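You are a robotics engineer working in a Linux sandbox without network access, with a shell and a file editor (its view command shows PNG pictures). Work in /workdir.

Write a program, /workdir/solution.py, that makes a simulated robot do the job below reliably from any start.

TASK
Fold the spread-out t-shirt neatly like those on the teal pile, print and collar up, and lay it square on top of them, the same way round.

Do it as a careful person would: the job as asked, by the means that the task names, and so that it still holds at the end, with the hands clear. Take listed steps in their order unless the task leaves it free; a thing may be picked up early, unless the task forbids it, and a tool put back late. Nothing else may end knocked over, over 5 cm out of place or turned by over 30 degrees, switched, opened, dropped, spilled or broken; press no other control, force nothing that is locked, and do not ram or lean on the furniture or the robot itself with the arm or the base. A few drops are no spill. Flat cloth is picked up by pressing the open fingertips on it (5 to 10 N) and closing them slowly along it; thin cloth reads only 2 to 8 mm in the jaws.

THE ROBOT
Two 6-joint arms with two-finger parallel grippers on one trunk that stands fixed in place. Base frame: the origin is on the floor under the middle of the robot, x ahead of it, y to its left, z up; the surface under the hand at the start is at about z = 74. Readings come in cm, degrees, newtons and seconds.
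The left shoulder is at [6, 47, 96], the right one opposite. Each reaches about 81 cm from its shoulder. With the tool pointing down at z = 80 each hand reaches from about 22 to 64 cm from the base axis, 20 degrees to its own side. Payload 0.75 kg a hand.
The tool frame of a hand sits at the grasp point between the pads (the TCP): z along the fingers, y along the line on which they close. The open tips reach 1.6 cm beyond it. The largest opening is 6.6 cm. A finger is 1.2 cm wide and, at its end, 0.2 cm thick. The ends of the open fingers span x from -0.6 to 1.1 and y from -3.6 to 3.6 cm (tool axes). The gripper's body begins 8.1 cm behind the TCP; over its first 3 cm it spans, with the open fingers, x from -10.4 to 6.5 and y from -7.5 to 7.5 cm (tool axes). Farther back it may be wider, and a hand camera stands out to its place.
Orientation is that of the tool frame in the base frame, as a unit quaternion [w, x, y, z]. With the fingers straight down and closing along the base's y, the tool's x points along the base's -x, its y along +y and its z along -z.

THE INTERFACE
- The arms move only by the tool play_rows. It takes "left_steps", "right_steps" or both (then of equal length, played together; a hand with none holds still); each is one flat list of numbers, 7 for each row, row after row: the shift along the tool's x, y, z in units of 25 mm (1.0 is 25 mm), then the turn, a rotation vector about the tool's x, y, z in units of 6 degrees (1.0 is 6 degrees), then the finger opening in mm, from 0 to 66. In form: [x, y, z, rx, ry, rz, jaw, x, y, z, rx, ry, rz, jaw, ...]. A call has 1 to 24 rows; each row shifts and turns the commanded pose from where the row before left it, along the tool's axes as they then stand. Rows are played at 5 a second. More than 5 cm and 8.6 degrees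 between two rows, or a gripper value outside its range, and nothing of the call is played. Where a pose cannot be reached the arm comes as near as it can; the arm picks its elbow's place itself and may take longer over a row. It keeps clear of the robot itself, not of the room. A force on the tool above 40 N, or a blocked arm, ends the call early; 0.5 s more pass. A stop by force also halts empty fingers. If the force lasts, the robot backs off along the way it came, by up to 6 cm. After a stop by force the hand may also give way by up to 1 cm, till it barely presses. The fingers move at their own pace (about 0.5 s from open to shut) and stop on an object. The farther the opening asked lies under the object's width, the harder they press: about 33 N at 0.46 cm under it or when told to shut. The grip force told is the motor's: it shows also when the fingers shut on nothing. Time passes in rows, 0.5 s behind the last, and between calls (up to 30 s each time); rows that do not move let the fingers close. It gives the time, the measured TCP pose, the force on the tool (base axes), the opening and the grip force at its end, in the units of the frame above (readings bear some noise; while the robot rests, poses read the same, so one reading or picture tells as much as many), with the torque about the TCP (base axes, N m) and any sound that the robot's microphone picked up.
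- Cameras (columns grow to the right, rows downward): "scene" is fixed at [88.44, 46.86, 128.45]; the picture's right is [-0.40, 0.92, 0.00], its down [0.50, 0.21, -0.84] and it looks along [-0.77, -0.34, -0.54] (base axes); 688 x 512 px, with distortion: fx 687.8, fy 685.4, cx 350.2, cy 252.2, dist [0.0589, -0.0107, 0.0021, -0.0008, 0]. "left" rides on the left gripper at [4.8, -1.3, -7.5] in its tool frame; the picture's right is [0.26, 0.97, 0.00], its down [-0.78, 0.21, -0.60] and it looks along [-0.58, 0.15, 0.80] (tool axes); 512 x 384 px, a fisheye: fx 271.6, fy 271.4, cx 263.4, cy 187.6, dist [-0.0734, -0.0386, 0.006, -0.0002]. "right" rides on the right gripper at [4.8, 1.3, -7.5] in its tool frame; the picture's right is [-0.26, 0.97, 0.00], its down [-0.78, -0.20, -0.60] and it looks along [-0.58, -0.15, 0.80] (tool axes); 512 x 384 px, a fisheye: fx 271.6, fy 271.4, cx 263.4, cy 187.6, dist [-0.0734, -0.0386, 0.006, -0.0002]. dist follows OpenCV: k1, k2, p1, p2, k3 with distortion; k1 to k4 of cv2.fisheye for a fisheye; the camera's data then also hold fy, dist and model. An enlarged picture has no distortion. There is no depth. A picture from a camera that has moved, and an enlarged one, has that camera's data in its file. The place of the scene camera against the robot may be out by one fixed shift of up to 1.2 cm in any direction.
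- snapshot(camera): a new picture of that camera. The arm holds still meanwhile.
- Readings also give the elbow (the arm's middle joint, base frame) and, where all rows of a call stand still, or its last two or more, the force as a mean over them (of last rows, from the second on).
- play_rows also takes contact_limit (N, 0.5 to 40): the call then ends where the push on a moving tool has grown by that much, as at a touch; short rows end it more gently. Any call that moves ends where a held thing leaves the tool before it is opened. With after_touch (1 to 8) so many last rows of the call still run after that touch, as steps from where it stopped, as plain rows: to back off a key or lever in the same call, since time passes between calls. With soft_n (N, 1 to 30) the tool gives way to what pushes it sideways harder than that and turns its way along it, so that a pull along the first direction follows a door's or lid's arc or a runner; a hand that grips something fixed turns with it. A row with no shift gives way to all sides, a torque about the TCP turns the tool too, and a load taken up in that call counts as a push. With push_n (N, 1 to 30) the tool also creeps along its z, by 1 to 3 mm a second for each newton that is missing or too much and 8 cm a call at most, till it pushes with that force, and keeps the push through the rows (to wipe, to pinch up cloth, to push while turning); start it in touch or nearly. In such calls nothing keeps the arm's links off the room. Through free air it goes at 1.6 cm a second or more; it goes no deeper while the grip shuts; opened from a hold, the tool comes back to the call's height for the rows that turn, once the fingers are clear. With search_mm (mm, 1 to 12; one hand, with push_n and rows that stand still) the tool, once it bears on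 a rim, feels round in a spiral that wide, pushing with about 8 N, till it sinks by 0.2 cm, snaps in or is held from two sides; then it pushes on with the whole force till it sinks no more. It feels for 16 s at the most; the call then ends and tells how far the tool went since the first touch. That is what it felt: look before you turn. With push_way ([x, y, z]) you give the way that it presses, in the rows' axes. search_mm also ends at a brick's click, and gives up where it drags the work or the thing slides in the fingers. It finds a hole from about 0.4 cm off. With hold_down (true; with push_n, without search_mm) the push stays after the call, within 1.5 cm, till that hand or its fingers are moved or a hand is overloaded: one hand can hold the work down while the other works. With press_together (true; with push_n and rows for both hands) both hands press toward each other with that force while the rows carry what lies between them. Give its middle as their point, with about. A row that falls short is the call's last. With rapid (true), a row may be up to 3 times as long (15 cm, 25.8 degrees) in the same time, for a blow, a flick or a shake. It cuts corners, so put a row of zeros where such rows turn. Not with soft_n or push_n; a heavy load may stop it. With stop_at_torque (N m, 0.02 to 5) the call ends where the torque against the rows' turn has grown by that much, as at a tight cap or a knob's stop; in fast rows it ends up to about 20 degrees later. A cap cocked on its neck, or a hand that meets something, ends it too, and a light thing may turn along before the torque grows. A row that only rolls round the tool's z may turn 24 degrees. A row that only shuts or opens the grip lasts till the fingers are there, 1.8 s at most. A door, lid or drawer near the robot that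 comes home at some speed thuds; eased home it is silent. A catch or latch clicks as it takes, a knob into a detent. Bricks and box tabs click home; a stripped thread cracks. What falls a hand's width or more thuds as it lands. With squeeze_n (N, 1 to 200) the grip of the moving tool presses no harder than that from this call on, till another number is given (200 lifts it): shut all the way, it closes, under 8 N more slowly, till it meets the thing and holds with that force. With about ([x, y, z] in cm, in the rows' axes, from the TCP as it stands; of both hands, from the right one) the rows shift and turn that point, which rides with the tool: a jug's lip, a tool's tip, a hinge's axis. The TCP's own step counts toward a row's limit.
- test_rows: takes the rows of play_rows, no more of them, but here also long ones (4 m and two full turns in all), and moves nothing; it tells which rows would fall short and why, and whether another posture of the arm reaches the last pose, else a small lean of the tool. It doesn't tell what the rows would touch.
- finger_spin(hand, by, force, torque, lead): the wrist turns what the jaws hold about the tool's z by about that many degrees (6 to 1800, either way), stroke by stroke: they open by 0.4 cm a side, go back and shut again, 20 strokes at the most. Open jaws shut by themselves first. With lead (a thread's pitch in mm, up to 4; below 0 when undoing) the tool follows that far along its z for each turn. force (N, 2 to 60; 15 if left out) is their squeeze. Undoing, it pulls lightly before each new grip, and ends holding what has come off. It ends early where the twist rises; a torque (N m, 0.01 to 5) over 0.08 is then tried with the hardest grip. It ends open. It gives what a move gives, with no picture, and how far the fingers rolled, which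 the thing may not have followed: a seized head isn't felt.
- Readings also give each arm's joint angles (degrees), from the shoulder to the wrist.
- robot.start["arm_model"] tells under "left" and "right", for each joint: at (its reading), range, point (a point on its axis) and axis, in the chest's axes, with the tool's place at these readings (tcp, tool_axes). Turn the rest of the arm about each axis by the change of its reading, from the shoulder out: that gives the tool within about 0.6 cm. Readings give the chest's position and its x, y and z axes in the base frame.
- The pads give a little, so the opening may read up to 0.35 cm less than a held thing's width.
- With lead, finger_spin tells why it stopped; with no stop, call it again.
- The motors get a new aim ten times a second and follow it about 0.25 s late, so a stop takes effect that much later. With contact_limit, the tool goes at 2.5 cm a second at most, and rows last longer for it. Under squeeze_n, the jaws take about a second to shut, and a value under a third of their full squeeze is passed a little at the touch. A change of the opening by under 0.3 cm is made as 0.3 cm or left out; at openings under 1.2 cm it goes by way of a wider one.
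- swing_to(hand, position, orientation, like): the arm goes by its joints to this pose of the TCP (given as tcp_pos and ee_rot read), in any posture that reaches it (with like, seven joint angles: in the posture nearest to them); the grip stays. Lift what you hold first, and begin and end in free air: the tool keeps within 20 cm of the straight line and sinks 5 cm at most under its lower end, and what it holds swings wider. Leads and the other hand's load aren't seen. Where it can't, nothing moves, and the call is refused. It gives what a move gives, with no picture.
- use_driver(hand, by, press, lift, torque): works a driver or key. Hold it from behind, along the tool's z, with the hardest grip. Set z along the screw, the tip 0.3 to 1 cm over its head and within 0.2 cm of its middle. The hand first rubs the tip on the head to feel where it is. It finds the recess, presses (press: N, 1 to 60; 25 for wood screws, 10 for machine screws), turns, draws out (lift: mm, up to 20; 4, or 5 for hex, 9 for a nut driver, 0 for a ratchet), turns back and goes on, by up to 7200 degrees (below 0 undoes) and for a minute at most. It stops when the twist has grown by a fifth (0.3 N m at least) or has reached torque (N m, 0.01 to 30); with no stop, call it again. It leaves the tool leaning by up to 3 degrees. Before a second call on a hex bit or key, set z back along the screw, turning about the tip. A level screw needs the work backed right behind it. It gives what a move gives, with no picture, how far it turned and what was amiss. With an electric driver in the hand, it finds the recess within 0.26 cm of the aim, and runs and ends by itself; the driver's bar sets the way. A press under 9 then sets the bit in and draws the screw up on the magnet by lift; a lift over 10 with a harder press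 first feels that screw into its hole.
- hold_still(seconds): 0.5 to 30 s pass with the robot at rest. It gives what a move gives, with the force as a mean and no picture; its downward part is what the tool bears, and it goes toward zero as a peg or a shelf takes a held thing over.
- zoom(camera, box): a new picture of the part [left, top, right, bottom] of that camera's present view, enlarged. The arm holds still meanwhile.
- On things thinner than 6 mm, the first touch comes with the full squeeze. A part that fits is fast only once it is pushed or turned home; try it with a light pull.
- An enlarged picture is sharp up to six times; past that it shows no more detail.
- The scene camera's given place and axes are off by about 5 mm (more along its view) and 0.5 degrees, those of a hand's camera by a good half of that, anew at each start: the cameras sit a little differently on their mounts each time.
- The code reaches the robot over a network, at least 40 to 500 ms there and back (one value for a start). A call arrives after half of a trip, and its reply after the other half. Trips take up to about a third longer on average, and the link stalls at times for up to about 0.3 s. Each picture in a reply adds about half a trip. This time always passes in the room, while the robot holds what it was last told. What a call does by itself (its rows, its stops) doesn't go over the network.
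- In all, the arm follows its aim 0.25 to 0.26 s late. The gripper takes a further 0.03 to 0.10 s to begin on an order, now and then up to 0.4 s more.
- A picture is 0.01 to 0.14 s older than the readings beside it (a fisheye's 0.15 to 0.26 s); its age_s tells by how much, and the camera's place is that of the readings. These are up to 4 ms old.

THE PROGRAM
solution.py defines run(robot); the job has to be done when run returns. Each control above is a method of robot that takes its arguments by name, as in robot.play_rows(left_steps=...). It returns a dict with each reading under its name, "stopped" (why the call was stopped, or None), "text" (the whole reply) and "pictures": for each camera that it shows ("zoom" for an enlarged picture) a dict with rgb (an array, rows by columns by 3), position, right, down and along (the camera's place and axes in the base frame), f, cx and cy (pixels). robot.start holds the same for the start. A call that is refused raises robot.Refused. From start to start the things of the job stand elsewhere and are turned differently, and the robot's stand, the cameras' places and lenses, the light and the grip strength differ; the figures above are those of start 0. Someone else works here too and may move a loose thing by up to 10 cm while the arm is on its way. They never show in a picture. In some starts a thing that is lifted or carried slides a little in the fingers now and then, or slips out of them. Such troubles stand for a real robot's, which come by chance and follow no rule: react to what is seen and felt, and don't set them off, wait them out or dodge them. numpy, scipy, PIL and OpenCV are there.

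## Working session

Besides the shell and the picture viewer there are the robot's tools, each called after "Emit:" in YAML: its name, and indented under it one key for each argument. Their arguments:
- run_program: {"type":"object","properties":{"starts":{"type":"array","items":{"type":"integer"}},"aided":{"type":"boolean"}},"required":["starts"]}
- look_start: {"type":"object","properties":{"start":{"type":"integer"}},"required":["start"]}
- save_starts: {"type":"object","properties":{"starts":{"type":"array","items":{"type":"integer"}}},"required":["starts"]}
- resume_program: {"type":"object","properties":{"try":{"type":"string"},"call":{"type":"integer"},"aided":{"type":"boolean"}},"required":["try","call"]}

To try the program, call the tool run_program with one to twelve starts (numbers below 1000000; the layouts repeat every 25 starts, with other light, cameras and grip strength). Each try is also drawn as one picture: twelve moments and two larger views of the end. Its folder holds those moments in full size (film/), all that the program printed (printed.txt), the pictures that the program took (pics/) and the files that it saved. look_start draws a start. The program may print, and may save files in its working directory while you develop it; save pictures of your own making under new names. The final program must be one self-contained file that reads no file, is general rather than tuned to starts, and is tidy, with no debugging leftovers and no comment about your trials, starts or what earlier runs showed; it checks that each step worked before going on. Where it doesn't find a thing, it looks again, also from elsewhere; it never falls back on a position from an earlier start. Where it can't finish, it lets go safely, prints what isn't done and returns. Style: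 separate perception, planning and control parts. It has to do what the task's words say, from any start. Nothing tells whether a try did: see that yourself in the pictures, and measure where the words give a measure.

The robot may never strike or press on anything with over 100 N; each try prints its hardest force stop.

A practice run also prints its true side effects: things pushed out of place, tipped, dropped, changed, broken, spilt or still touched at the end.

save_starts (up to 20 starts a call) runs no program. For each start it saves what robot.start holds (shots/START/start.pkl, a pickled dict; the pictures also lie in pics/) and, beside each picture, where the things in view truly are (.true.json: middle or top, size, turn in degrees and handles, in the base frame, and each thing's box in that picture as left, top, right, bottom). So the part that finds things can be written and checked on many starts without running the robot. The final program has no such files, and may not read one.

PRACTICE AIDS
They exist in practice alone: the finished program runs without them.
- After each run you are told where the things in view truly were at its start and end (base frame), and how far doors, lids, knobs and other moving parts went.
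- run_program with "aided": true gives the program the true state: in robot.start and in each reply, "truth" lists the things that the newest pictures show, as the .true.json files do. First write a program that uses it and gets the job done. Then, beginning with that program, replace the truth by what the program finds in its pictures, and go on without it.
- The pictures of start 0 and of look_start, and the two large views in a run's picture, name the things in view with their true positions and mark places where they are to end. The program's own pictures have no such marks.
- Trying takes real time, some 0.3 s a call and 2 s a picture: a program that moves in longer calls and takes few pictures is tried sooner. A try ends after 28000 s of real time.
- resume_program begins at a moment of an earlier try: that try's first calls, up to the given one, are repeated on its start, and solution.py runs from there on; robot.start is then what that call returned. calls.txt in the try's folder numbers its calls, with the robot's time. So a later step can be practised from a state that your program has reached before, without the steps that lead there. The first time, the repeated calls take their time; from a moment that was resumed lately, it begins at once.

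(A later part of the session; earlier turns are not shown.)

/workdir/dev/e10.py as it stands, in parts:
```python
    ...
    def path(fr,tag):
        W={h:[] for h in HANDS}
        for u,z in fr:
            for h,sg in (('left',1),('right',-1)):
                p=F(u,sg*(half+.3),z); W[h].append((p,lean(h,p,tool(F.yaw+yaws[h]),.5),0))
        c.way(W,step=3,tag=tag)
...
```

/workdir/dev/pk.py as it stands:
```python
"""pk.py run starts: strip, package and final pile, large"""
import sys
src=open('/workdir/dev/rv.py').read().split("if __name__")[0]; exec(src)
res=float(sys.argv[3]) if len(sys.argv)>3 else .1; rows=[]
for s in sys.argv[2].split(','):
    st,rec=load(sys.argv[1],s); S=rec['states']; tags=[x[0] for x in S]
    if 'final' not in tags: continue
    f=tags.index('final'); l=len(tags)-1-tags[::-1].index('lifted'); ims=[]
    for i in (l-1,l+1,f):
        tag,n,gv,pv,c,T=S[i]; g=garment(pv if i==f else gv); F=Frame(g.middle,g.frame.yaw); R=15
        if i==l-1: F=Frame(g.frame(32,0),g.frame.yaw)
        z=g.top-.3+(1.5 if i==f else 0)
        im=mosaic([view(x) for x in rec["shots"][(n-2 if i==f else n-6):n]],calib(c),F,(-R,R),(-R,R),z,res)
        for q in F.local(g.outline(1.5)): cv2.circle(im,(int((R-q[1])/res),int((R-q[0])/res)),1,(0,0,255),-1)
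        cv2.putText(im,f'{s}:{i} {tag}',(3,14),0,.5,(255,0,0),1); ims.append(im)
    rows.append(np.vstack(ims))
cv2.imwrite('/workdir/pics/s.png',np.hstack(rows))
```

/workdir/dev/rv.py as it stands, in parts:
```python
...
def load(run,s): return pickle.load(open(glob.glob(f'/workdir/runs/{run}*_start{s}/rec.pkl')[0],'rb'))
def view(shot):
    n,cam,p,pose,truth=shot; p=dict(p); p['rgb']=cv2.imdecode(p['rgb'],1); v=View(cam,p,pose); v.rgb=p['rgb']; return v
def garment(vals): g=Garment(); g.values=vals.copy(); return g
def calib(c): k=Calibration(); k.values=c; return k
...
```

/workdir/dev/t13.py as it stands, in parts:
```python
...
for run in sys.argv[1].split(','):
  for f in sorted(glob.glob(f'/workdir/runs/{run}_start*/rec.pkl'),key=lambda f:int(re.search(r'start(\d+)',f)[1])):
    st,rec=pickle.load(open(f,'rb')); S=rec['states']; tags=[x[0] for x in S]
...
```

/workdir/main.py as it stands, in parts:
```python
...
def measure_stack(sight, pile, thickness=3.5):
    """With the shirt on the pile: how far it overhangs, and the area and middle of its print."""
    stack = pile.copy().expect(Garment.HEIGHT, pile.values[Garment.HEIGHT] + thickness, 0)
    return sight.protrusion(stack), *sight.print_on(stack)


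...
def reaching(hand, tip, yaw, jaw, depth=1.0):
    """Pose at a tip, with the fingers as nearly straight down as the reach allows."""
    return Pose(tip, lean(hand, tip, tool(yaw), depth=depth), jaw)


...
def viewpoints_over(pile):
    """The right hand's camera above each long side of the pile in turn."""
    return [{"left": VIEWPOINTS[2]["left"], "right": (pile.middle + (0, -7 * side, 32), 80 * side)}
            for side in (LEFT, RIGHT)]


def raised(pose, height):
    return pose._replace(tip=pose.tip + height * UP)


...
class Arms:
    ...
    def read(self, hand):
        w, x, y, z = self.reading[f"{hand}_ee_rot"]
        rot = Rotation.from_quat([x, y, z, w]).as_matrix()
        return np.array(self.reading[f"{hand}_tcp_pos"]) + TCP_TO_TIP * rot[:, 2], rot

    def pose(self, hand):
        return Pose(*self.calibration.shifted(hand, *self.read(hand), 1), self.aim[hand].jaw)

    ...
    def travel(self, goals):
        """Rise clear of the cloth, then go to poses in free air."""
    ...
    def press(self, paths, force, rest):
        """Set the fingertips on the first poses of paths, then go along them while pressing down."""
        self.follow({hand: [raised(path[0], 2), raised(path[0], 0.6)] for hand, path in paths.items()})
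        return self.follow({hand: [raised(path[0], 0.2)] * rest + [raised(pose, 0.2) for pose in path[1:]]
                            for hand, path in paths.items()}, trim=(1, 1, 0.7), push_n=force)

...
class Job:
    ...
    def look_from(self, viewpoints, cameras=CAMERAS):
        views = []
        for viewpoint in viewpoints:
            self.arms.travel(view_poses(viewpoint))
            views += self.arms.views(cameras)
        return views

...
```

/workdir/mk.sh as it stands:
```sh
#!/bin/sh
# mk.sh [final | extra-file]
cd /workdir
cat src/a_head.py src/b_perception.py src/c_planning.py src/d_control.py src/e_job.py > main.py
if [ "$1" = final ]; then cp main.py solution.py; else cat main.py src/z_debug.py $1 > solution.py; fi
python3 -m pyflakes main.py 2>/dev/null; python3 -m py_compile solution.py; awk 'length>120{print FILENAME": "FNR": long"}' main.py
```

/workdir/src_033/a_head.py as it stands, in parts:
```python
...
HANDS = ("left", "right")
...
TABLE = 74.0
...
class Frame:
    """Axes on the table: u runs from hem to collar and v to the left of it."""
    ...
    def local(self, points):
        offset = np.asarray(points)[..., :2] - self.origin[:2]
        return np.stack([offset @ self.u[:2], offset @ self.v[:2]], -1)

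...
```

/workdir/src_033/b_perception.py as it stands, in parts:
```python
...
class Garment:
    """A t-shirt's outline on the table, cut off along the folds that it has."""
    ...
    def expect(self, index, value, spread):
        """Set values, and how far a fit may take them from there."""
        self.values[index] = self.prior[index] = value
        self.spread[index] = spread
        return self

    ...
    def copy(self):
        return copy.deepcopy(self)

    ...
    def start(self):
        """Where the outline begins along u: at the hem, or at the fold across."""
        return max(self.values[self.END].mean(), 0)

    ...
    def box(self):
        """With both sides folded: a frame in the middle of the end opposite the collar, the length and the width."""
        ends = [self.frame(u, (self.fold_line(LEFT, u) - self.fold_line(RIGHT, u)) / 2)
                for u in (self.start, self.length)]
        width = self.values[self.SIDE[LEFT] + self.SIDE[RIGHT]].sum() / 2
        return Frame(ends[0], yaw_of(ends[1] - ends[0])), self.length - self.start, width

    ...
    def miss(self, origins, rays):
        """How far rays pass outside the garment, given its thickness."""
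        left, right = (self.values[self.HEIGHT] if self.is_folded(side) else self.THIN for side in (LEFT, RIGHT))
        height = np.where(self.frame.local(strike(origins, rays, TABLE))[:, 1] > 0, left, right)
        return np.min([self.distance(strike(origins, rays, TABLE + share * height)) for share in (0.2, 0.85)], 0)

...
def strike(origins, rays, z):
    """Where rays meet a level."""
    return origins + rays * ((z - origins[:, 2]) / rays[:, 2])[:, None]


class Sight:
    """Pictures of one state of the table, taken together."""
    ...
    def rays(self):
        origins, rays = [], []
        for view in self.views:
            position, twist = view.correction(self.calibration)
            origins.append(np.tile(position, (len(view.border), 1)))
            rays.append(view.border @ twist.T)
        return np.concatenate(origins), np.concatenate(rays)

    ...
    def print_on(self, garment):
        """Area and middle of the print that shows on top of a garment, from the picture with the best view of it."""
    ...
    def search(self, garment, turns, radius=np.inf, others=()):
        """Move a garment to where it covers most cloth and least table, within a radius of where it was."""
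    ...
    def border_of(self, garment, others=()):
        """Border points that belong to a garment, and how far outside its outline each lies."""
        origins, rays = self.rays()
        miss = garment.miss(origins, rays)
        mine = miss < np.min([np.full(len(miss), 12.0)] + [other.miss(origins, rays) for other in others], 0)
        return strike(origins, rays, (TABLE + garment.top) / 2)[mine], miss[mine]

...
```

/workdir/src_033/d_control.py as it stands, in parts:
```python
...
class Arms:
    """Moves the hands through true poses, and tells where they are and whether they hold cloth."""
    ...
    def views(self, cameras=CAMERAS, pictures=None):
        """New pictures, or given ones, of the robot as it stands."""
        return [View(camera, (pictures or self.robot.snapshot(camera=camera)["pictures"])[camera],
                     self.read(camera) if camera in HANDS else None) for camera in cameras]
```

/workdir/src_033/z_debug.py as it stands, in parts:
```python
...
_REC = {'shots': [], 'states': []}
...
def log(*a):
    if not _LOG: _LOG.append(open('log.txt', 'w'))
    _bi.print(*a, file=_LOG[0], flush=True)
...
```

```bash
cd /workdir && grep -E "^\[" runs/029_start3/log.txt | tail -18; sed -i "s/\\\\] press<pinch<take\.\*/\\\\] press<pinch.*/; s/\\\\] lay_on_pile<run\.\*\\\\n +l p=\\\\\[(\.\*?)\\\\\]\.\*\\\\n +r p=\\\\\[(\.\*?)\\\\\]',txt)\[0\]/\\\\] lay_on_pile<run.*\\\\n +l p=\\\\[(.*?)\\\\].*\\\\n +r p=\\\\[(.*?)\\\\]',txt)[-2]/" dev/t13.py; grep findall dev/t13.py; python3 dev/t13.py 029,030,031
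```

```text
    m=re.findall(r'\] lay_on_pile<run.*\n +l p=\[(.*?)\].*\n +r p=\[(.*?)\]',txt)[-2]
    m=re.findall(r'\] press<pinch.*\n +l p=\[(.*?)\].*\n +r p=\[(.*?)\]',txt)[-1]
029  25 parcel mid/hem/neck [-0.1 -0.3 -0.2] pile [-0.6 -1.4 -0.5] est v,yaw [ 0.1  1.3] grip yaw,v [-1.1  0.1] hands yaw,v [ 1.4 -0.1] u [-1.3 10.5] py -22.5
029  26 parcel mid/hem/neck [ 0.6 -0.4  1.1] pile [-0.2 -0.9 -0.2] est v,yaw [-0.4  0.8] grip yaw,v [-1.7  0.1] hands yaw,v [ 0.2 -0.5] u [-1.2 10.5] py -27.5
029  27 parcel mid/hem/neck [ 0.7 -0.3 -0.4] pile [ 0.1 -0.9 -0.4] est v,yaw [-0.5  1.3] grip yaw,v [-0.2  0.1] hands yaw,v [ 1.4 -0.8] u [-1.6 10.2] py -27.5
029  28 parcel mid/hem/neck [ 0.   0.2  0.3] pile [-0.6 -0.6 -0.5] est v,yaw [-0.1  0.9] grip yaw,v [-0.8  0.1] hands yaw,v [ 0.9 -0.2] u [-0.7 10.7] py -27.5
029  29 parcel mid/hem/neck [ 0.4 -0.6 -0.9] pile [-0.1 -0.5 -1. ] est v,yaw [-0.6  1.1] grip yaw,v [-0.4  0.1] hands yaw,v [ 0.1 -0.8] u [-1.6 10.5] py -22.5
029  30 parcel mid/hem/neck [ 0.1 -0.4 -0.1] pile [-0.7 -2.  -1.3] est v,yaw [-0.1  1.3] grip yaw,v [ 0.3  0.3] hands yaw,v [ 1.4 -0.4] u [-1.4 10.4] py -27.5
029  31 parcel mid/hem/neck [-0.1  0.   0.1] pile [-0.5 -0.9  0.4] est v,yaw [-0.3  1.4] grip yaw,v [-0.1  0.1] hands yaw,v [ 0.6 -0.6] u [-1.3 10.4] py -22.5
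029  32 parcel mid/hem/neck [-0.2 -0.6 -1. ] pile [-0.6 -1.  -1.1] est v,yaw [-0.3  1.8] grip yaw,v [ 0.2  0.1] hands yaw,v [ 0.6 -0.5] u [-1.7 10.2] py -27.5
029  33 parcel mid/hem/neck [ 0.1 -0.1  0.5] pile [ 0.5  0.9  1.3] est v,yaw [-0.   1.6] grip yaw,v [-0.9  0.1] hands yaw,v [ 1.3 -0.3] u [-1.4 10.8] py -27.5
029  34 parcel mid/hem/neck [ 0.4 -1.  -0. ] pile [-1.  -3.1 -1.6] est v,yaw [-0.6  1. ] grip yaw,v [ 0.4  0. ] hands yaw,v [ 2.1 -0.7] u [-1.3 11.1] py -22.5
029  35 parcel mid/hem/neck [-0.1 -0.7 -1. ] pile [-0.3 -1.7 -1.8] est v,yaw [ 0.1  1.1] grip yaw,v [ 0.4  0.1] hands yaw,v [ 0.6 -0. ] u [-1.5 10.1] py -27.5
029  36 parcel mid/hem/neck [-0.3 -1.1  0.2] pile [-0.4 -1.8 -0.4] est v,yaw [-0.   0.9] grip yaw,v [-0.2  0.2] hands yaw,v [ 0.2 -0.2] u [-1.7 10. ] py -27.5
030  25 parcel mid/hem/neck [ 0.1 -2.4  1. ] pile [-0.1 -2.5  0.7] est v,yaw [ 0.1  1.3] grip yaw,v [ 0.1  0.1] hands yaw,v [ 0.9 -0.1] u [-1.5 10. ] py -22.5
030  26 parcel mid/hem/neck [ 0.7 -0.1 -0. ] pile [ 0.2 -0.2 -0.1] est v,yaw [-0.4  0.9] grip yaw,v [-0.3  0. ] hands yaw,v [ 0.6 -0.5] u [-1.  10.7] py -27.5
030  27 parcel mid/hem/neck [ 0.6  1.2 -1.4] pile [-0.5  0.2 -2. ] est v,yaw [-0.6  1.4] grip yaw,v [-0.4  0.1] hands yaw,v [ 1.7 -0.8] u [-1.1 10.7] py -27.5
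030  28 parcel mid/hem/neck [ 0.  -0.4 -0.6] pile [-0.6 -1.3 -1.3] est v,yaw [-0.1  1. ] grip yaw,v [-0.5  0.1] hands yaw,v [ 1.8 -0.1] u [-0.8 10.8] py -27.5
030  29 parcel mid/hem/neck [ 0.4  0.3 -0.3] pile [ 0.1  0.9 -0.6] est v,yaw [-0.6  1.1] grip yaw,v [-0.4  0. ] hands yaw,v [ 1.3 -0.8] u [-1.5 10.4] py -22.5
030  30 parcel mid/hem/neck [ 1.2 -0.3  3.1] pile [-0.8 -9.2  3.4] est v,yaw [-0.1  1.4] grip yaw,v [ 1.6  0.2] hands yaw,v [-0.2 -0.5] u [ -5.6 -10.4] py -27.5
030  31 parcel mid/hem/neck [-0.1 -0.7 -0.7] pile [ 0.2 -0.2 -0.4] est v,yaw [-0.2  0.4] grip yaw,v [ 0.5  0. ] hands yaw,v [ 0.8 -0.2] u [-1.4  9.8] py -22.5
030  32 parcel mid/hem/neck [-0.1 -1.  -0.2] pile [-0.4 -1.1 -0.8] est v,yaw [-0.2  1.8] grip yaw,v [-0.9  0.1] hands yaw,v [ 2.5 -0.3] u [-0.  11.8] py -27.6
030  33 parcel mid/hem/neck [-0.1 -0.9 -0.9] pile [-0.7 -1.1 -1.4] est v,yaw [-0.1  1.6] grip yaw,v [-0.3  0. ] hands yaw,v [ 3.4 -0.4] u [-1.8 10.4] py -27.5
030  34 parcel mid/hem/neck [ 0.5  0.   0.6] pile [-0.3 -1.1 -0.7] est v,yaw [-0.6  0.8] grip yaw,v [ 0.1  0. ] hands yaw,v [ 3.1 -0.9] u [-1.6 10.6] py -22.5
030  35 parcel mid/hem/neck [-0.3 -0.3  0.1] pile [-0.9 -1.1 -0.9] est v,yaw [ 0.1  0.9] grip yaw,v [-0.7  0. ] hands yaw,v [ 0.2  0. ] u [-1.7 10.5] py -27.5
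030  36 parcel mid/hem/neck [-0.3 -1.7  0.2] pile [ 2.5  0.4  2.8] est v,yaw [ 2.9  0.8] grip yaw,v [ 0.3  0.3] hands yaw,v [ 1.4  2.8] u [  3.6  13.6] py -27.5
031  26 parcel mid/hem/neck [ 0.9  0.1  0.4] pile [ 0.6  0.9  0.6] est v,yaw [-0.4  0.9] grip yaw,v [-0.5  0.2] hands yaw,v [ 2.2 -0.4] u [-1.6 10.8] py -27.5
031  27 parcel mid/hem/neck [ 1.  -0.8  1.2] pile [ 0.  -3.   0.8] est v,yaw [-0.5  1.5] grip yaw,v [-0.2  0.1] hands yaw,v [ 2.6 -0.7] u [-1.2 10.9] py -27.5
031  28 parcel mid/hem/neck [ 0.2 -0.4 -0.6] pile [-0.2 -0.7 -0.8] est v,yaw [-0.1  0.9] grip yaw,v [ 0.1  0.1] hands yaw,v [ 1.8 -0.3] u [-1.  10.3] py -27.5
031  29 parcel mid/hem/neck [ 0.9 -0.2  1.1] pile [ 0.4 -0.9  0.1] est v,yaw [-0.5  0.2] grip yaw,v [-1.2 -0.1] hands yaw,v [-0.1 -0.6] u [-1.9  9.5] py -22.6
031  30 parcel mid/hem/neck [-0.4 -1.  -1.9] pile [-1.3 -3.3 -3.6] est v,yaw [-0.1  1.3] grip yaw,v [ 0.7  0.2] hands yaw,v [ 1.  -0.4] u [-1.6  9.9] py -27.5
031  31 parcel mid/hem/neck [ 0.3  0.7  1.9] pile [-0.9 -1.5  0. ] est v,yaw [-0.3  1.4] grip yaw,v [ 1.3  0.1] hands yaw,v [ 1.4 -0.4] u [-2.2 10.6] py -22.5
031  32 parcel mid/hem/neck [ 0.  -0.6  0.7] pile [-0.3 -0.9  1.2] est v,yaw [-0.3  1.9] grip yaw,v [-0.7 -0.1] hands yaw,v [ 1.4 -0.5] u [-1.9 10.8] py -27.5
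031  34 parcel mid/hem/neck [ 0.2 -0.2 -0. ] pile [-1.2 -1.2 -0.8] est v,yaw [-0.5  1. ] grip yaw,v [-0.5  0.2] hands yaw,v [ 1.8 -0.8] u [  0.5  12. ] py -22.6
031  35 parcel mid/hem/neck [-0.1 -0.5 -0.5] pile [-0.2 -1.1 -0.6] est v,yaw [ 0.1  1.1] grip yaw,v [-1.1  0.2] hands yaw,v [ 0.5 -0.1] u [-2.4  9.9] py -27.5
031  36 parcel mid/hem/neck [-0.  -0.2  0.5] pile [ 0.1 -0.5  0.4] est v,yaw [-0.   0.7] grip yaw,v [ 0.1  0.2] hands yaw,v [ 2.2 -0.4] u [-1.6 10.9] py -27.5
mean [ 0.2 -0.4  0.1 -0.2 -1.2 -0.3 -0.2  1.1 -0.2  0.1  1.3 -0.3 -1.4 10. ]
std  [ 0.4  0.6  0.9  0.7  1.7  1.3  0.6  0.4  0.7  0.1  0.9  0.6  1.2  3.6]grep: runs/029_start3/log.txt: No such file or directory
```

```bash
cd /workdir && cat > dev/peek.py <<'E'

_carry0 = Arms.carry
def _peek(self, paths, **pace):
    ok = _carry0(self, paths, **pace)
    if pace.get('at_once') == 8:
        self.views(HANDS); T = self.robot.truth.get('shirt')
        if T: log('   PEEK', len(_REC['shots']), 'mid', T['centre'], 'hem', np.mean(T['own_corners'][:2], 0).round(1), 'neck', T['neck'])
    return ok
Arms.carry = _peek
E
./mk.sh dev/peek.py
```

```text
(no output)
```

Emit:
run_program:
  starts: [12,13,17,18,19,60]
  aided: true

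```text
start 12: the program ran to its end; ended at 255 s after 147 calls; force stops 0; side effects: none; picture: runs/034_start12/film.png
truly, at the start (base frame, cm): spread teal t-shirt middle [44.8, 12.2, 74.2], its own corners (two of the hem, then the upper outer ends) [[20.8, -3.3, 74.2], [22.5, 30.0, 74.2], [57.6, 36.8, 74.3], [54.9, -13.6, 74.3]], the middle of its top edge [65.1, 11.1, 74.2], 100% lying open; folded teal t-shirt middle [33.1, -27.5, 77.1], turned -89.0 degrees; folded teal t-shirt middle [33.0, -28.3, 75.0], turned -91.0 degrees
truly, at the end (base frame, cm): spread teal t-shirt middle [30.9, -27.9, 79.3], its own corners (two of the hem, then the upper outer ends) [[37.7, -27.8, 79.0], [38.4, -30.5, 79.0], [35.6, -21.8, 79.8], [32.8, -31.6, 79.2]], the middle of its top edge [43.6, -27.7, 78.3], 29% lying open; folded teal t-shirt middle [33.1, -27.5, 77.1], turned -89.0 degrees; folded teal t-shirt middle [33.0, -28.3, 75.0], turned -91.0 degrees
The shirt is folded and lies on the pile.

start 13: the program ran to its end; ended at 184 s after 147 calls; force stops 0; side effects: none; picture: runs/034_start13/film.png
truly, at the start (base frame, cm): spread teal t-shirt middle [45.3, 12.8, 74.2], its own corners (two of the hem, then the upper outer ends) [[24.6, -6.8, 74.2], [20.2, 26.2, 74.2], [53.4, 39.3, 74.3], [60.0, -10.7, 74.3]], the middle of its top edge [65.4, 15.5, 74.2], 100% lying open; folded teal t-shirt middle [33.1, -27.5, 77.1], turned -89.0 degrees; folded teal t-shirt middle [33.0, -28.3, 75.0], turned -91.0 degrees
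truly, at the end (base frame, cm): spread teal t-shirt middle [31.4, -27.9, 79.4], its own corners (two of the hem, then the upper outer ends) [[38.8, -27.5, 79.1], [38.6, -30.2, 79.1], [36.1, -23.0, 80.0], [31.7, -29.0, 78.6]], the middle of its top edge [43.4, -29.8, 78.3], 28% lying open; folded teal t-shirt middle [33.1, -27.5, 77.1], turned -89.0 degrees; folded teal t-shirt middle [33.0, -28.3, 75.0], turned -91.0 degrees
The shirt is folded and lies on the pile.

start 17: the program ran to its end; ended at 219 s after 147 calls; force stops 0; side effects: none; picture: runs/034_start17/film.png
truly, at the start (base frame, cm): spread teal t-shirt middle [46.5, 13.8, 74.2], its own corners (two of the hem, then the upper outer ends) [[25.2, -5.2, 74.2], [21.7, 27.9, 74.2], [55.3, 40.1, 74.3], [60.6, -10.1, 74.3]], the middle of its top edge [66.7, 15.9, 74.2], 100% lying open; folded teal t-shirt middle [33.1, -27.5, 77.1], turned -89.0 degrees; folded teal t-shirt middle [33.0, -28.3, 75.0], turned -91.0 degrees
truly, at the end (base frame, cm): spread teal t-shirt middle [31.2, -27.9, 79.4], its own corners (two of the hem, then the upper outer ends) [[40.3, -26.3, 79.1], [40.1, -31.2, 79.1], [34.7, -21.9, 79.5], [29.6, -29.8, 78.7]], the middle of its top edge [43.2, -28.8, 78.4], 28% lying open; folded teal t-shirt middle [33.1, -27.5, 77.1], turned -89.0 degrees; folded teal t-shirt middle [33.0, -28.3, 75.0], turned -91.0 degrees
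The shirt is folded and lies on the pile.

start 18: the program ran to its end; ended at 191 s after 147 calls; force stops 0; side effects: none; picture: runs/034_start18/film.png
truly, at the start (base frame, cm): spread teal t-shirt middle [43.5, 15.4, 74.2], its own corners (two of the hem, then the upper outer ends) [[19.0, 0.9, 74.2], [21.9, 34.0, 74.2], [57.1, 39.6, 74.3], [52.7, -10.7, 74.3]], the middle of its top edge [63.7, 13.7, 74.2], 100% lying open; folded teal t-shirt middle [33.1, -27.5, 77.1], turned -89.0 degrees; folded teal t-shirt middle [33.0, -28.3, 75.0], turned -91.0 degrees
truly, at the end (base frame, cm): spread teal t-shirt middle [31.4, -28.0, 79.3], its own corners (two of the hem, then the upper outer ends) [[37.1, -28.0, 78.9], [37.8, -30.4, 79.1], [36.2, -22.9, 79.6], [36.6, -32.0, 79.1]], the middle of its top edge [44.0, -27.3, 78.3], 30% lying open; folded teal t-shirt middle [33.1, -27.5, 77.1], turned -89.0 degrees
The shirt is folded and lies on the pile.

start 19: the program ran to its end; ended at 217 s after 147 calls; force stops 0; side effects: none; picture: runs/034_start19/film.png
truly, at the start (base frame, cm): spread teal t-shirt middle [45.5, 15.0, 74.2], its own corners (two of the hem, then the upper outer ends) [[27.4, -7.1, 74.2], [18.8, 25.1, 74.2], [50.1, 42.3, 74.3], [63.1, -6.5, 74.3]], the middle of its top edge [65.1, 20.2, 74.2], 100% lying open; folded teal t-shirt middle [33.1, -27.5, 77.1], turned -89.0 degrees; folded teal t-shirt middle [33.0, -28.3, 75.0], turned -91.0 degrees
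truly, at the end (base frame, cm): spread teal t-shirt middle [31.5, -28.3, 79.4], its own corners (two of the hem, then the upper outer ends) [[38.9, -28.2, 79.1], [38.9, -31.8, 79.0], [34.7, -24.3, 79.5], [32.4, -32.3, 79.1]], the middle of its top edge [43.9, -29.1, 78.4], 28% lying open; folded teal t-shirt middle [33.1, -27.5, 77.1], turned -89.0 degrees; folded teal t-shirt middle [33.0, -28.3, 75.0], turned -91.0 degrees
The shirt is folded and lies on the pile.

start 60: the program ran to its end; ended at 192 s after 148 calls; force stops 0; side effects: none; picture: runs/034_start60/film.png
truly, at the start (base frame, cm): spread teal t-shirt middle [43.5, 16.8, 74.2], its own corners (two of the hem, then the upper outer ends) [[18.9, 2.4, 74.2], [22.0, 35.6, 74.2], [57.3, 40.9, 74.3], [52.6, -9.4, 74.3]], the middle of its top edge [63.7, 14.9, 74.2], 100% lying open; folded teal t-shirt middle [33.1, -27.5, 77.1], turned -89.0 degrees; folded teal t-shirt middle [33.0, -28.3, 75.0], turned -91.0 degrees
truly, at the end (base frame, cm): spread teal t-shirt middle [32.1, -28.5, 79.4], its own corners (two of the hem, then the upper outer ends) [[40.8, -28.5, 79.7], [39.9, -31.9, 79.0], [37.2, -24.3, 79.5], [30.8, -31.0, 78.7]], the middle of its top edge [43.8, -30.4, 78.3], 28% lying open; folded teal t-shirt middle [33.1, -27.5, 77.1], turned -89.0 degrees; folded teal t-shirt middle [33.0, -28.3, 75.0], turned -91.0 degrees
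Stopped: the shirt lies on the pile, but 2.8 cm off it. Not done: lay it on the pile.
```

```bash
cd /workdir && python3 dev/t13.py 034; grep -h -E "PEEK|STACK" runs/034_start{13,60}/log.txt; cat > dev/t14.py <<'E'
import sys,re; sys.path.insert(0,'/workdir/dev')
from rv import *
rows=[]
for s in sys.argv[2].split(','):
    st,rec=load(sys.argv[1],s); sh=rec['shots']
    rows.append(np.hstack([cv2.resize(cv2.imdecode(x[2]['rgb'],1)[...,::-1],None,fx=.7,fy=.7) for x in sh[-10:-8]+sh[-4:-2]]))
cv2.imwrite('/workdir/pics/s1.png',np.vstack(rows))
E
python3 dev/t14.py 034 13,60; python3 dev/pk.py 034 13,17,19,60 0.1
```

```text
034  12 parcel mid/hem/neck [ 0.1 -1.1 -0.5] pile [-0.4 -1.7 -0.4] est v,yaw [-0.5  1.5] grip yaw,v [-1.3  0.1] hands yaw,v [ 0.2 -0.7] u [-2.2 10.5] py -27.5
034  13 parcel mid/hem/neck [ 0.2 -0.6 -1.2] pile [-0.4 -1.4 -2.5] est v,yaw [ 0.2  1.2] grip yaw,v [-0.2  0.1] hands yaw,v [ 1.4 -0. ] u [-1.7 10.3] py -27.5
034  17 parcel mid/hem/neck [-0.2 -1.  -1.3] pile [-0.4 -1.4 -1.5] est v,yaw [-0.1  1.7] grip yaw,v [ 0.4  0.2] hands yaw,v [ 1.3 -0.4] u [-1.9 10.1] py -27.5
034  18 parcel mid/hem/neck [ 0.2 -1.   0.3] pile [-0.5 -1.8  0. ] est v,yaw [-0.9  1. ] grip yaw,v [ 0.1  0.1] hands yaw,v [ 0.9 -1. ] u [-1.7 10.9] py -27.5
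034  19 parcel mid/hem/neck [-0.1 -1.1 -0.9] pile [-0.8 -2.6 -1.8] est v,yaw [ 0.1  1. ] grip yaw,v [ 0.5  0.1] hands yaw,v [ 4.2 -0.2] u [-1.6 10.8] py -27.5
034  60 parcel mid/hem/neck [ 0.1 -0.4 -1. ] pile [-1.  -2.8 -3.1] est v,yaw [ 0.1  1.3] grip yaw,v [ 0.2  0.3] hands yaw,v [ 1.4 -0.1] u [-1.  10.6] py -27.5
mean [ 0.1 -0.9 -0.8 -0.6 -2.  -1.5 -0.2  1.3 -0.   0.1  1.6 -0.4 -1.7 10.5]
std  [ 0.1  0.2  0.5  0.2  0.6  1.1  0.4  0.3  0.6  0.1  1.3  0.4  0.4  0.3]
   PEEK 71 mid [48.2, -22.1, 78.3] hem [ 53.1 -21.5  74.9] neck [58.8, -20.6, 74.2]
   PEEK 73 mid [39.3, -28.1, 80.6] hem [ 46.  -29.4  78.1] neck [47.9, -30.4, 74.2]
   PEEK 75 mid [35.4, -28.0, 80.2] hem [ 42.3 -29.2  79.1] neck [45.7, -30.2, 76.2]
   PEEK 77 mid [32.4, -27.7, 79.6] hem [ 39.5 -28.6  79.1] neck [44.3, -29.5, 78.3]
   PEEK 79 mid [31.6, -27.9, 79.5] hem [ 38.7 -28.8  79.1] neck [43.4, -29.8, 78.3]
   STACK out 1.7 print 49 [10.  -0.7]
   PEEK 71 mid [48.8, -22.8, 78.2] hem [ 54.8 -22.8  75.1] neck [59.6, -22.3, 74.2]
   PEEK 73 mid [39.4, -28.6, 80.5] hem [ 46.7 -30.4  76.7] neck [48.7, -30.8, 74.2]
   PEEK 75 mid [35.7, -28.4, 80.2] hem [ 43.6 -30.   79.4] neck [45.9, -30.1, 76.7]
   PEEK 77 mid [32.7, -28.5, 79.6] hem [ 40.8 -30.   79.4] neck [44.4, -30.2, 78.2]
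   PEEK 79 mid [32.2, -28.5, 79.5] hem [ 40.2 -30.1  79.4] neck [43.7, -30.4, 78.3]
   STACK out 2.8 print 49 [ 9.7 -0.9]
```

View /workdir/pics/s1.png

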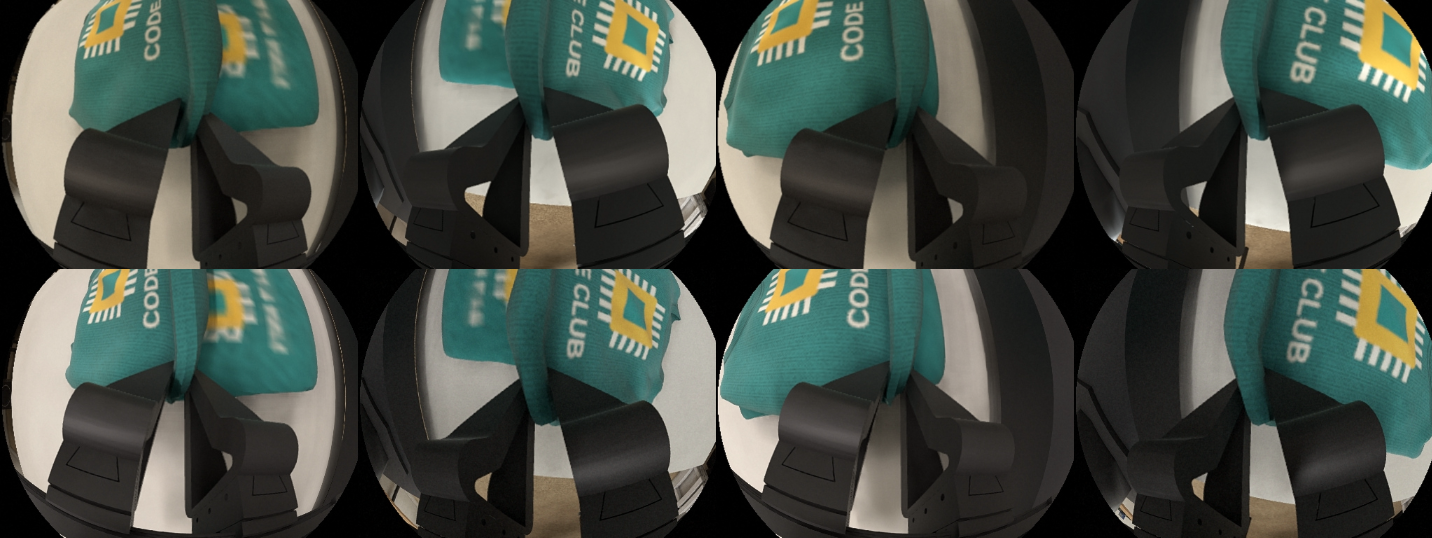

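View /workdir/pics/s.png

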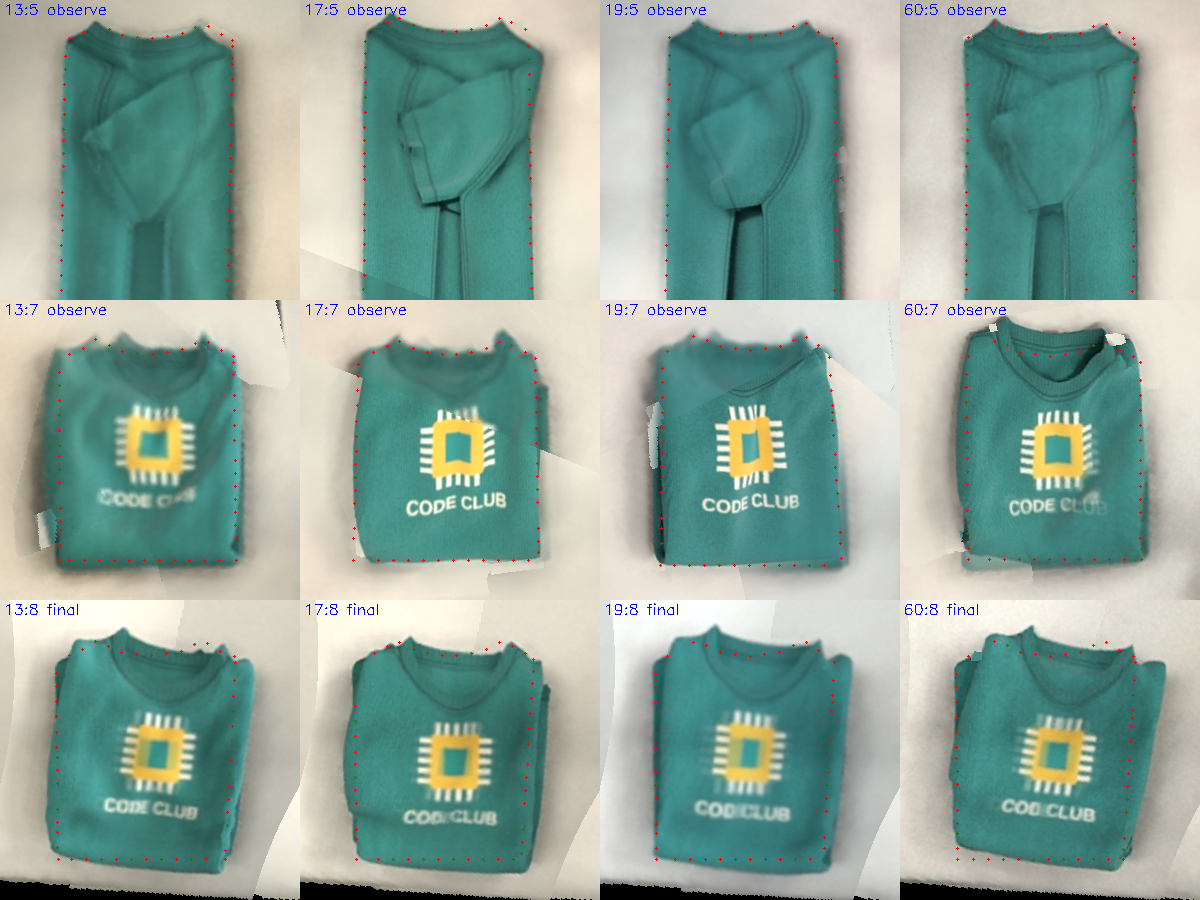

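```bash
cd /workdir && cat > dev/t15.py <<'E'
import sys,re; sys.path.insert(0,'/workdir/dev')
from rv import *
np.set_printoptions(linewidth=220,suppress=True,precision=1,sign=' ')
for s in sys.argv[2].split(','):
    st,rec=load(sys.argv[1],s); sh=rec['shots']; S=rec['states']; tags=[x[0] for x in S]; k=tags.index('final'); A=S[k-1]
    pile=garment(A[3]); par=garment(A[2]); cal=calib(A[4]); box,L,W=pile.box(); pb,pl,pw=par.box(); o=s
    def edge(x,g,b,W,lo=-2.5,hi=2.5):
        si=Sight([view(x)],cal); og,r=si.rays(); m=g.miss(og,r); p=b.local(strike(og,r,(TABLE+g.top)/2))
        e=(abs(p[:,1])<W/2-2)&(p[:,0]<4)&(m>lo)&(m<hi); sd=(abs(p[:,1])>W/2-3)&(p[:,0]>1.5)&(p[:,0]<6)&(m>lo)&(m<hi)
        return f'{x[1][0]} end {np.median(m[e]) if e.sum()>3 else np.nan:5.2f}({e.sum():3d}) side {np.median(m[sd]) if sd.sum()>3 else np.nan:5.2f}'
    print(s,'parcel hover:',' | '.join(edge(x,par,pb,pw) for x in sh[-15:-13]),' pile 1:',' | '.join(edge(x,pile,box,W) for x in sh[-12:-10]),' pile 2:',' | '.join(edge(x,pile,box,W) for x in sh[-10:-8]),' 3:',' | '.join(edge(x,pile,box,W) for x in sh[-8:-6]))
    print('    ',cal.values['left'][:10],cal.values['right'][:10])
E
python3 dev/t15.py 034 12,13,17,18,19,60
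```

```text
12 parcel hover: l end  0.87( 47) side -0.26 | r end  0.60( 50) side -0.03  pile 1: l end   nan(  0) side   nan | r end   nan(  2) side  0.13  pile 2: l end  1.02( 70) side  0.20 | r end  0.11( 46) side -0.15  3: l end  0.98( 69) side   nan | r end  0.17( 47) side -0.20
     [ 0.8 -1.2 -0.5  0.5 -2.2  1.2  3.6 -0.   0.2  0.1] [-0.8 -1.1  0.4  0.7  1.9 -0.3 -3.5 -0.  -0.3 -0.1]
13 parcel hover: l end  0.45( 51) side  0.77 | r end  0.22( 48) side -0.08  pile 1: l end   nan(  0) side   nan | r end -0.72(  6) side  0.03  pile 2: l end  1.53( 85) side -0.30 | r end -0.28( 45) side -0.08  3: l end  1.17( 74) side -0.35 | r end -0.22( 48) side -0.11
     [-1.1 -0.9  0.   0.3  2.7  0.2 -1.   0.1  0.2 -0.2] [-0.7 -0.4  0.2  0.4  2.1  0.1 -1.  -0.  -0.1  0.1]
17 parcel hover: l end  0.73( 50) side -0.21 | r end  0.48( 53) side  0.34  pile 1: l end   nan(  0) side   nan | r end   nan(  1) side  0.14  pile 2: l end  1.17( 71) side  0.31 | r end -0.03( 45) side -0.04  3: l end  1.02( 71) side   nan | r end  0.08( 47) side -0.06
     [ 0.8 -1.2 -0.1  0.2 -0.5 -1.1 -2.   0.   0.1 -0.1] [ 0.1 -0.6  0.2 -0.1 -1.1 -3.3 -1.2 -0.1 -0.1 -0.2]
18 parcel hover: l end  1.01( 49) side  0.25 | r end  0.58( 50) side  0.25  pile 1: l end   nan(  0) side   nan | r end   nan(  0) side  0.22  pile 2: l end  1.65( 71) side  0.92 | r end  0.36( 45) side -0.14  3: l end  1.43( 69) side   nan | r end  0.31( 46) side -0.15
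     [-0.6 -0.6 -0.2  0.6  0.3  0.5 -2.9 -0.   0.3 -0.1] [-0.6 -1.   0.1  1.2 -0.4  0.6  0.6 -0.  -0.3 -0.3]
19 parcel hover: l end  0.47( 46) side -0.14 | r end  0.22( 46) side  0.18  pile 1: l end   nan(  0) side   nan | r end   nan(  0) side  0.26  pile 2: l end  0.70( 73) side -0.51 | r end  0.11( 45) side  0.05  3: l end  0.73( 69) side   nan | r end  0.15( 47) side  0.06
     [-0.3 -1.4 -0.2  0.1  0.8  0.3  1.3 -0.1  0.2 -0.1] [-0.7 -0.5  0.6  0.1  1.4  0.5 -0.9  0.1 -0.2  0. ]
60 parcel hover: l end  0.47( 48) side  0.75 | r end  0.40( 53) side  0.62  pile 1: l end   nan(  0) side   nan | r end   nan(  0) side  0.35  pile 2: l end  1.11( 72) side -0.52 | r end  0.09( 49) side  0.20  3: l end  0.99( 70) side -0.35 | r end  0.13( 50) side  0.17
     [ 0.3 -1.3 -0.2  0.4 -0.4  0.6 -1.7 -0.   0.1  0.1] [-0.5 -1.1  0.3  1.   1.5 -1.1 -4.7  0.1 -0.1 -0.2]
```

```bash
cd /workdir && tail -5 runs/034_start60/calls.txt | cut -c1-200; tail -3 runs/034_start13/calls.txt | cut -c1-200; cat > dev/t16.py <<'E'
"""side overhangs at the collar half against the truth"""
import sys,re; sys.path.insert(0,'/workdir/dev')
from rv import *
np.set_printoptions(linewidth=220,suppress=True,precision=1,sign=' ')
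rows=[]
for run in sys.argv[1].split(','):
  for f in sorted(glob.glob(f'/workdir/runs/{run}_start*/rec.pkl'),key=lambda f:int(re.search(r'start(\d+)',f)[1])):
    st,rec=pickle.load(open(f,'rb')); S=rec['states']; tags=[x[0] for x in S]
    if 'final' not in tags: continue
    k=tags.index('final'); B=S[k]; pile=garment(B[3]); box,L,W=pile.box(); n=B[1]; cal=calib(B[4])
    si=Sight([view(x) for x in rec['shots'][n-2:n]],cal); stack=pile.copy().expect(Garment.HEIGHT,pile.values[4]+3.5,0)
    p,m=si.border_of(stack); q=box.local(p); o=[]
    for lo,hi in ((2,8),(L-9,L-3)):
        for side in (1,-1):
            e=(q[:,0]>lo)&(q[:,0]<hi)&(q[:,1]*side>W/2-3); o.append(np.percentile(m[e],75) if e.sum()>3 else np.nan)
    pr=np.mean([box.local(Sight([v],cal).print_on(stack)[1]) for v in si.views],0)
    A=S[0]; s0=Sight([view(x) for x in rec['shots'][:A[1]]],calib(A[4])); p0=garment(A[3]); pr0=p0.box()[0].local(s0.print_on(p0)[1])
    t=[np.nan]*4
    if 'shirt' in B[5]:
        T=B[5]['shirt']; P=B[5]['pile1']; F=Frame(P['centre'],P['yaw']+90)
        t=[F.local(T['centre'])[1],F.local(np.array(T['own_corners'][:2])).mean(0)[1],F.local(T['neck'])[1],F.local(box(*pr0))[1]]
    rows.append(np.r_[o,pr[1],pr0[1],t]); print(run,re.search(r'start(\d+)',f)[1].rjust(3),'fold L/R',np.array(o[:2]),'collar L/R',np.array(o[2:]),'print',pr,'pile print',pr0,'true mid/hem/neck',np.array(t[:3]),'print err %.2f'%t[3])
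R=np.array(rows); print(np.nanmean(R,0).round(2),np.nanstd(R,0).round(2))
E
python3 dev/t16.py 029,034,032
```

```text
144 184.4 s play_rows
145 184.5 s snapshot
146 189.9 s play_rows
147 190.1 s snapshot
148 191.6 s play_rows
145 178.8 s snapshot
146 184.2 s play_rows
147 184.2 s snapshot
029  25 fold L/R [ 0.3  0.9] collar L/R [-0.3  1.2] print [ 9.7 -0.4] pile print [ 9.   0.2] true mid/hem/neck [-0.6 -1.4 -0.5] print err 0.32
029  26 fold L/R [ 0.3  0.6] collar L/R [-0.1  1.3] print [ 9.4 -0.6] pile print [ 8.6  0.5] true mid/hem/neck [-0.2 -0.9 -0.2] print err 0.07
029  27 fold L/R [ 1.1  0.7] collar L/R [ 1.1  1. ] print [ 9.1 -0.6] pile print [ 8.7  0.6] true mid/hem/neck [ 0.1 -0.9 -0.4] print err 0.07
029  28 fold L/R [-0.1  0.9] collar L/R [-0.2  1.3] print [ 9.6 -0.7] pile print [ 8.4  0.3] true mid/hem/neck [-0.6 -0.6 -0.5] print err 0.12
029  29 fold L/R [ 0.9  1.1] collar L/R [ 1.2  0.9] print [ 9.8 -1. ] pile print [ 9.2  0.4] true mid/hem/neck [-0.1 -0.5 -1. ] print err -0.18
029  30 fold L/R [-0.1  0.6] collar L/R [ 0.   1.6] print [ 9.7 -1. ] pile print [ 8.7  0.3] true mid/hem/neck [-0.7 -2.  -1.3] print err 0.13
029  31 fold L/R [ 0.3  1. ] collar L/R [ 0.6  0.9] print [ 9.8 -0.7] pile print [ 9.   0.3] true mid/hem/neck [-0.5 -0.9  0.4] print err -0.03
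029  32 fold L/R [ 0.4  1.1] collar L/R [-0.3  1. ] print [ 9.3 -1.4] pile print [ 8.9  0.5] true mid/hem/neck [-0.6 -1.  -1.1] print err 0.11
029  33 fold L/R [ 0.6  0.6] collar L/R [ 0.7  1.3] print [ 9.8  0.5] pile print [ 8.8  0.5] true mid/hem/neck [ 0.5  0.9  1.3] print err 0.35
029  34 fold L/R [ 0.1  2. ] collar L/R [-0.1  2.1] print [ 9.7 -0.4] pile print [ 9.1  0.5] true mid/hem/neck [-1.  -3.1 -1.6] print err -0.19
029  35 fold L/R [-0.1  0.7] collar L/R [-0.1  1.6] print [ 9.1 -0.7] pile print [ 8.7  0.2] true mid/hem/neck [-0.3 -1.7 -1.8] print err 0.32
029  36 fold L/R [ 0.6  1.3] collar L/R [-0.2  1. ] print [ 9.7 -0. ] pile print [ 8.8  0.3] true mid/hem/neck [-0.4 -1.8 -0.4] print err 0.29
034  12 fold L/R [ 0.3  1.3] collar L/R [ 0.2  1.2] print [ 9.6 -0.6] pile print [ 8.9  0.5] true mid/hem/neck [-0.4 -1.7 -0.4] print err 0.01
034  13 fold L/R [ 0.9  0.8] collar L/R [-0.2  1.7] print [10.  -1.3] pile print [ 8.9  0.3] true mid/hem/neck [-0.4 -1.4 -2.5] print err 0.41
034  17 fold L/R [ 0.9  1.2] collar L/R [ 0.2  1.4] print [ 9.  -1.2] pile print [ 8.7  0.5] true mid/hem/neck [-0.4 -1.4 -1.5] print err 0.26
034  18 fold L/R [ 0.5  1.3] collar L/R [ 0.8  0.9] print [ 9.7 -0.2] pile print [ 8.9  0.3] true mid/hem/neck [-0.5 -1.8  0. ] print err -0.55
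034  19 fold L/R [-0.1  0.9] collar L/R [-0.   1.5] print [ 9.3 -0.4] pile print [ 8.5  0.3] true mid/hem/neck [-0.8 -2.6 -1.8] print err 0.32
034  60 fold L/R [ 0.2  1.5] collar L/R [-0.1  2.6] print [ 9.5 -1.2] pile print [ 8.9  0.4] true mid/hem/neck [-1.  -2.8 -3.1] print err 0.39
032  50 fold L/R [ 0.1  0.4] collar L/R [-0.1  1.1] print [ 8.3  0.5] pile print [ 9.1  0.3] true mid/hem/neck [ nan  nan  nan] print err nan
032  51 fold L/R [ 0.7  1.2] collar L/R [ 1.3  1. ] print [ 9.8 -0.5] pile print [ 8.7  0.2] true mid/hem/neck [ nan  nan  nan] print err nan
032  52 fold L/R [ 0.2  0.6] collar L/R [ 0.3  1.2] print [ 9.9 -0.3] pile print [ 8.8  0.4] true mid/hem/neck [ nan  nan  nan] print err nan
032  53 fold L/R [ 0.1  1.1] collar L/R [ 0.   1.1] print [ 8.9 -0.2] pile print [ 8.8  0.2] true mid/hem/neck [ nan  nan  nan] print err nan
032  54 fold L/R [ 1.2  0.9] collar L/R [ 1.1  0.7] print [ 9.8 -0.2] pile print [ 9.3  0.4] true mid/hem/neck [ nan  nan  nan] print err nan
032  55 fold L/R [ 0.2  0.7] collar L/R [ 0.1  1.1] print [ 9.5 -0.3] pile print [ 9.   0.5] true mid/hem/neck [ nan  nan  nan] print err nan
032  56 fold L/R [-0.1  1.4] collar L/R [-0.2  1.1] print [10.1 -1. ] pile print [ 9.1  0.3] true mid/hem/neck [ nan  nan  nan] print err nan
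032  57 fold L/R [-0.   0.8] collar L/R [-0.2  1. ] print [ 9.9 -0.7] pile print [ 8.9  0.4] true mid/hem/neck [ nan  nan  nan] print err nan
032  58 fold L/R [ 0.   1.1] collar L/R [ 0.   1.1] print [ 9.3 -0.7] pile print [ 8.9  0.4] true mid/hem/neck [ nan  nan  nan] print err nan
032  59 fold L/R [ 0.6  0.8] collar L/R [ 0.3  1. ] print [ 9.9 -0.3] pile print [ 9.1  0.2] true mid/hem/neck [ nan  nan  nan] print err nan
032  60 fold L/R [ 0.3  0.7] collar L/R [-0.   1.4] print [ 9.9 -1.1] pile print [ 8.8  0.3] true mid/hem/neck [ nan  nan  nan] print err nan
032  61 fold L/R [ 0.1  1.6] collar L/R [-0.1  1.2] print [ 9.8 -1.3] pile print [ 9.1  0.3] true mid/hem/neck [ nan  nan  nan] print err nan
[ 0.3  1.   0.2  1.2 -0.6  0.4 -0.4 -1.4 -0.9  0.1] [ 0.4  0.3  0.5  0.4  0.5  0.1  0.4  0.9  1.   0.2]
```

```bash
cd /workdir && cat > dev/mknudge.py <<'E'
import sys; sys.path.insert(0,'/workdir/dev')
from rv import *
st,rec=load(sys.argv[1],sys.argv[2]); B=rec['states'][-1]
u,v0,way,force=sys.argv[3:7]
open('/workdir/solution.py','w').write(open('/workdir/main.py').read()+f'''
def run(robot):
    job=Job(robot); job.calibration.values={{k:np.array(v) for k,v in { {k:v.tolist() for k,v in B[4].items()} }.items()}}
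    pile=Garment(); pile.values=np.array({B[3].tolist()}); box,L,W=pile.box(); arms=job.arms
    path=[reaching("right",box({u},{v0}+w,pile.top+2.6),box.yaw+90,0) for w in np.linspace(0,{way},5)]; path+=path[-1:]*2
    arms.travel({{"right":raised(path[0],7)}})
    arms.press({{"right":path}},force={force},rest=5)
    print(arms.pose("right").tip,path[-1].tip,arms.reading["right_force"])
    arms.travel({{"right":raised(path[-1],7)}})
    s=Sight(job.look_from(viewpoints_over(pile),["right"]),job.calibration); print(measure_stack(s,pile))
''')
E
python3 dev/mknudge.py 034 60 16 -3 3.0 3 && tail -9 solution.py | cut -c1-160
```

```text
def run(robot):
    job=Job(robot); job.calibration.values={k:np.array(v) for k,v in {'left': [0.25902369382896956, -1.2611333266992988, -0.2088708209287263, 0.4483466543034213
    pile=Garment(); pile.values=np.array([-0.25243983633965017, -30.38533262530995, 3.9020765029319007, 0.9934806525930991, 3.574033181275945, 9.22540790710869,
    path=[reaching("right",box(16,-3+w,pile.top+2.6),box.yaw+90,0) for w in np.linspace(0,3.0,5)]; path+=path[-1:]*2
    arms.travel({"right":raised(path[0],7)})
    arms.press({"right":path},force=3,rest=5)
    print(arms.pose("right").tip,path[-1].tip,arms.reading["right_force"])
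    arms.travel({"right":raised(path[-1],7)})
    s=Sight(job.look_from(viewpoints_over(pile),["right"]),job.calibration); print(measure_stack(s,pile))
```

Emit:
resume_program:
  try: "034_start60"
  call: 146

```text
start 60: the program ran to its end; ended at 211 s after 9 calls; force stops 0; side effects: none; picture: runs/035_start60/film.png
truly, at the start (base frame, cm): spread teal t-shirt middle [43.5, 16.8, 74.2], its own corners (two of the hem, then the upper outer ends) [[18.9, 2.4, 74.2], [22.0, 35.6, 74.2], [57.3, 40.9, 74.3], [52.6, -9.4, 74.3]], the middle of its top edge [63.7, 14.9, 74.2], 100% lying open; folded teal t-shirt middle [33.1, -27.5, 77.1], turned -89.0 degrees; folded teal t-shirt middle [33.0, -28.3, 75.0], turned -91.0 degrees
truly, at the end (base frame, cm): spread teal t-shirt middle [32.1, -28.3, 79.3], its own corners (two of the hem, then the upper outer ends) [[40.9, -27.8, 79.2], [39.9, -31.8, 78.9], [37.2, -23.9, 79.6], [31.0, -30.8, 78.7]], the middle of its top edge [44.0, -29.8, 78.3], 29% lying open; folded teal t-shirt middle [33.1, -27.5, 77.1], turned -89.0 degrees; folded teal t-shirt middle [33.0, -28.3, 75.0], turned -91.0 degrees
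[ 38.28019843 -27.81863701  78.88798175] [ 38.50621414 -27.2348678   80.17403318] [-1.5, -2.5, 3.4]
(np.float64(1.9944725411446669), np.float32(45.596054), array([ 32.1791492 , -27.88897167,  81.07403233]))
```

```bash
cd /workdir && python3 - <<'E'
import cv2,glob,numpy as np
ims=[]
for r in ('034','035'):
    P=sorted(glob.glob(f'runs/{r}_start60/pics/*_right.png'))[-2:]
    ims+= [cv2.resize(cv2.imread(p)[0:230,130:400],None,fx=1.4,fy=1.4) for p in P]
cv2.imwrite('pics/s.png',np.hstack(ims))
E
```

```text
(no output)
```

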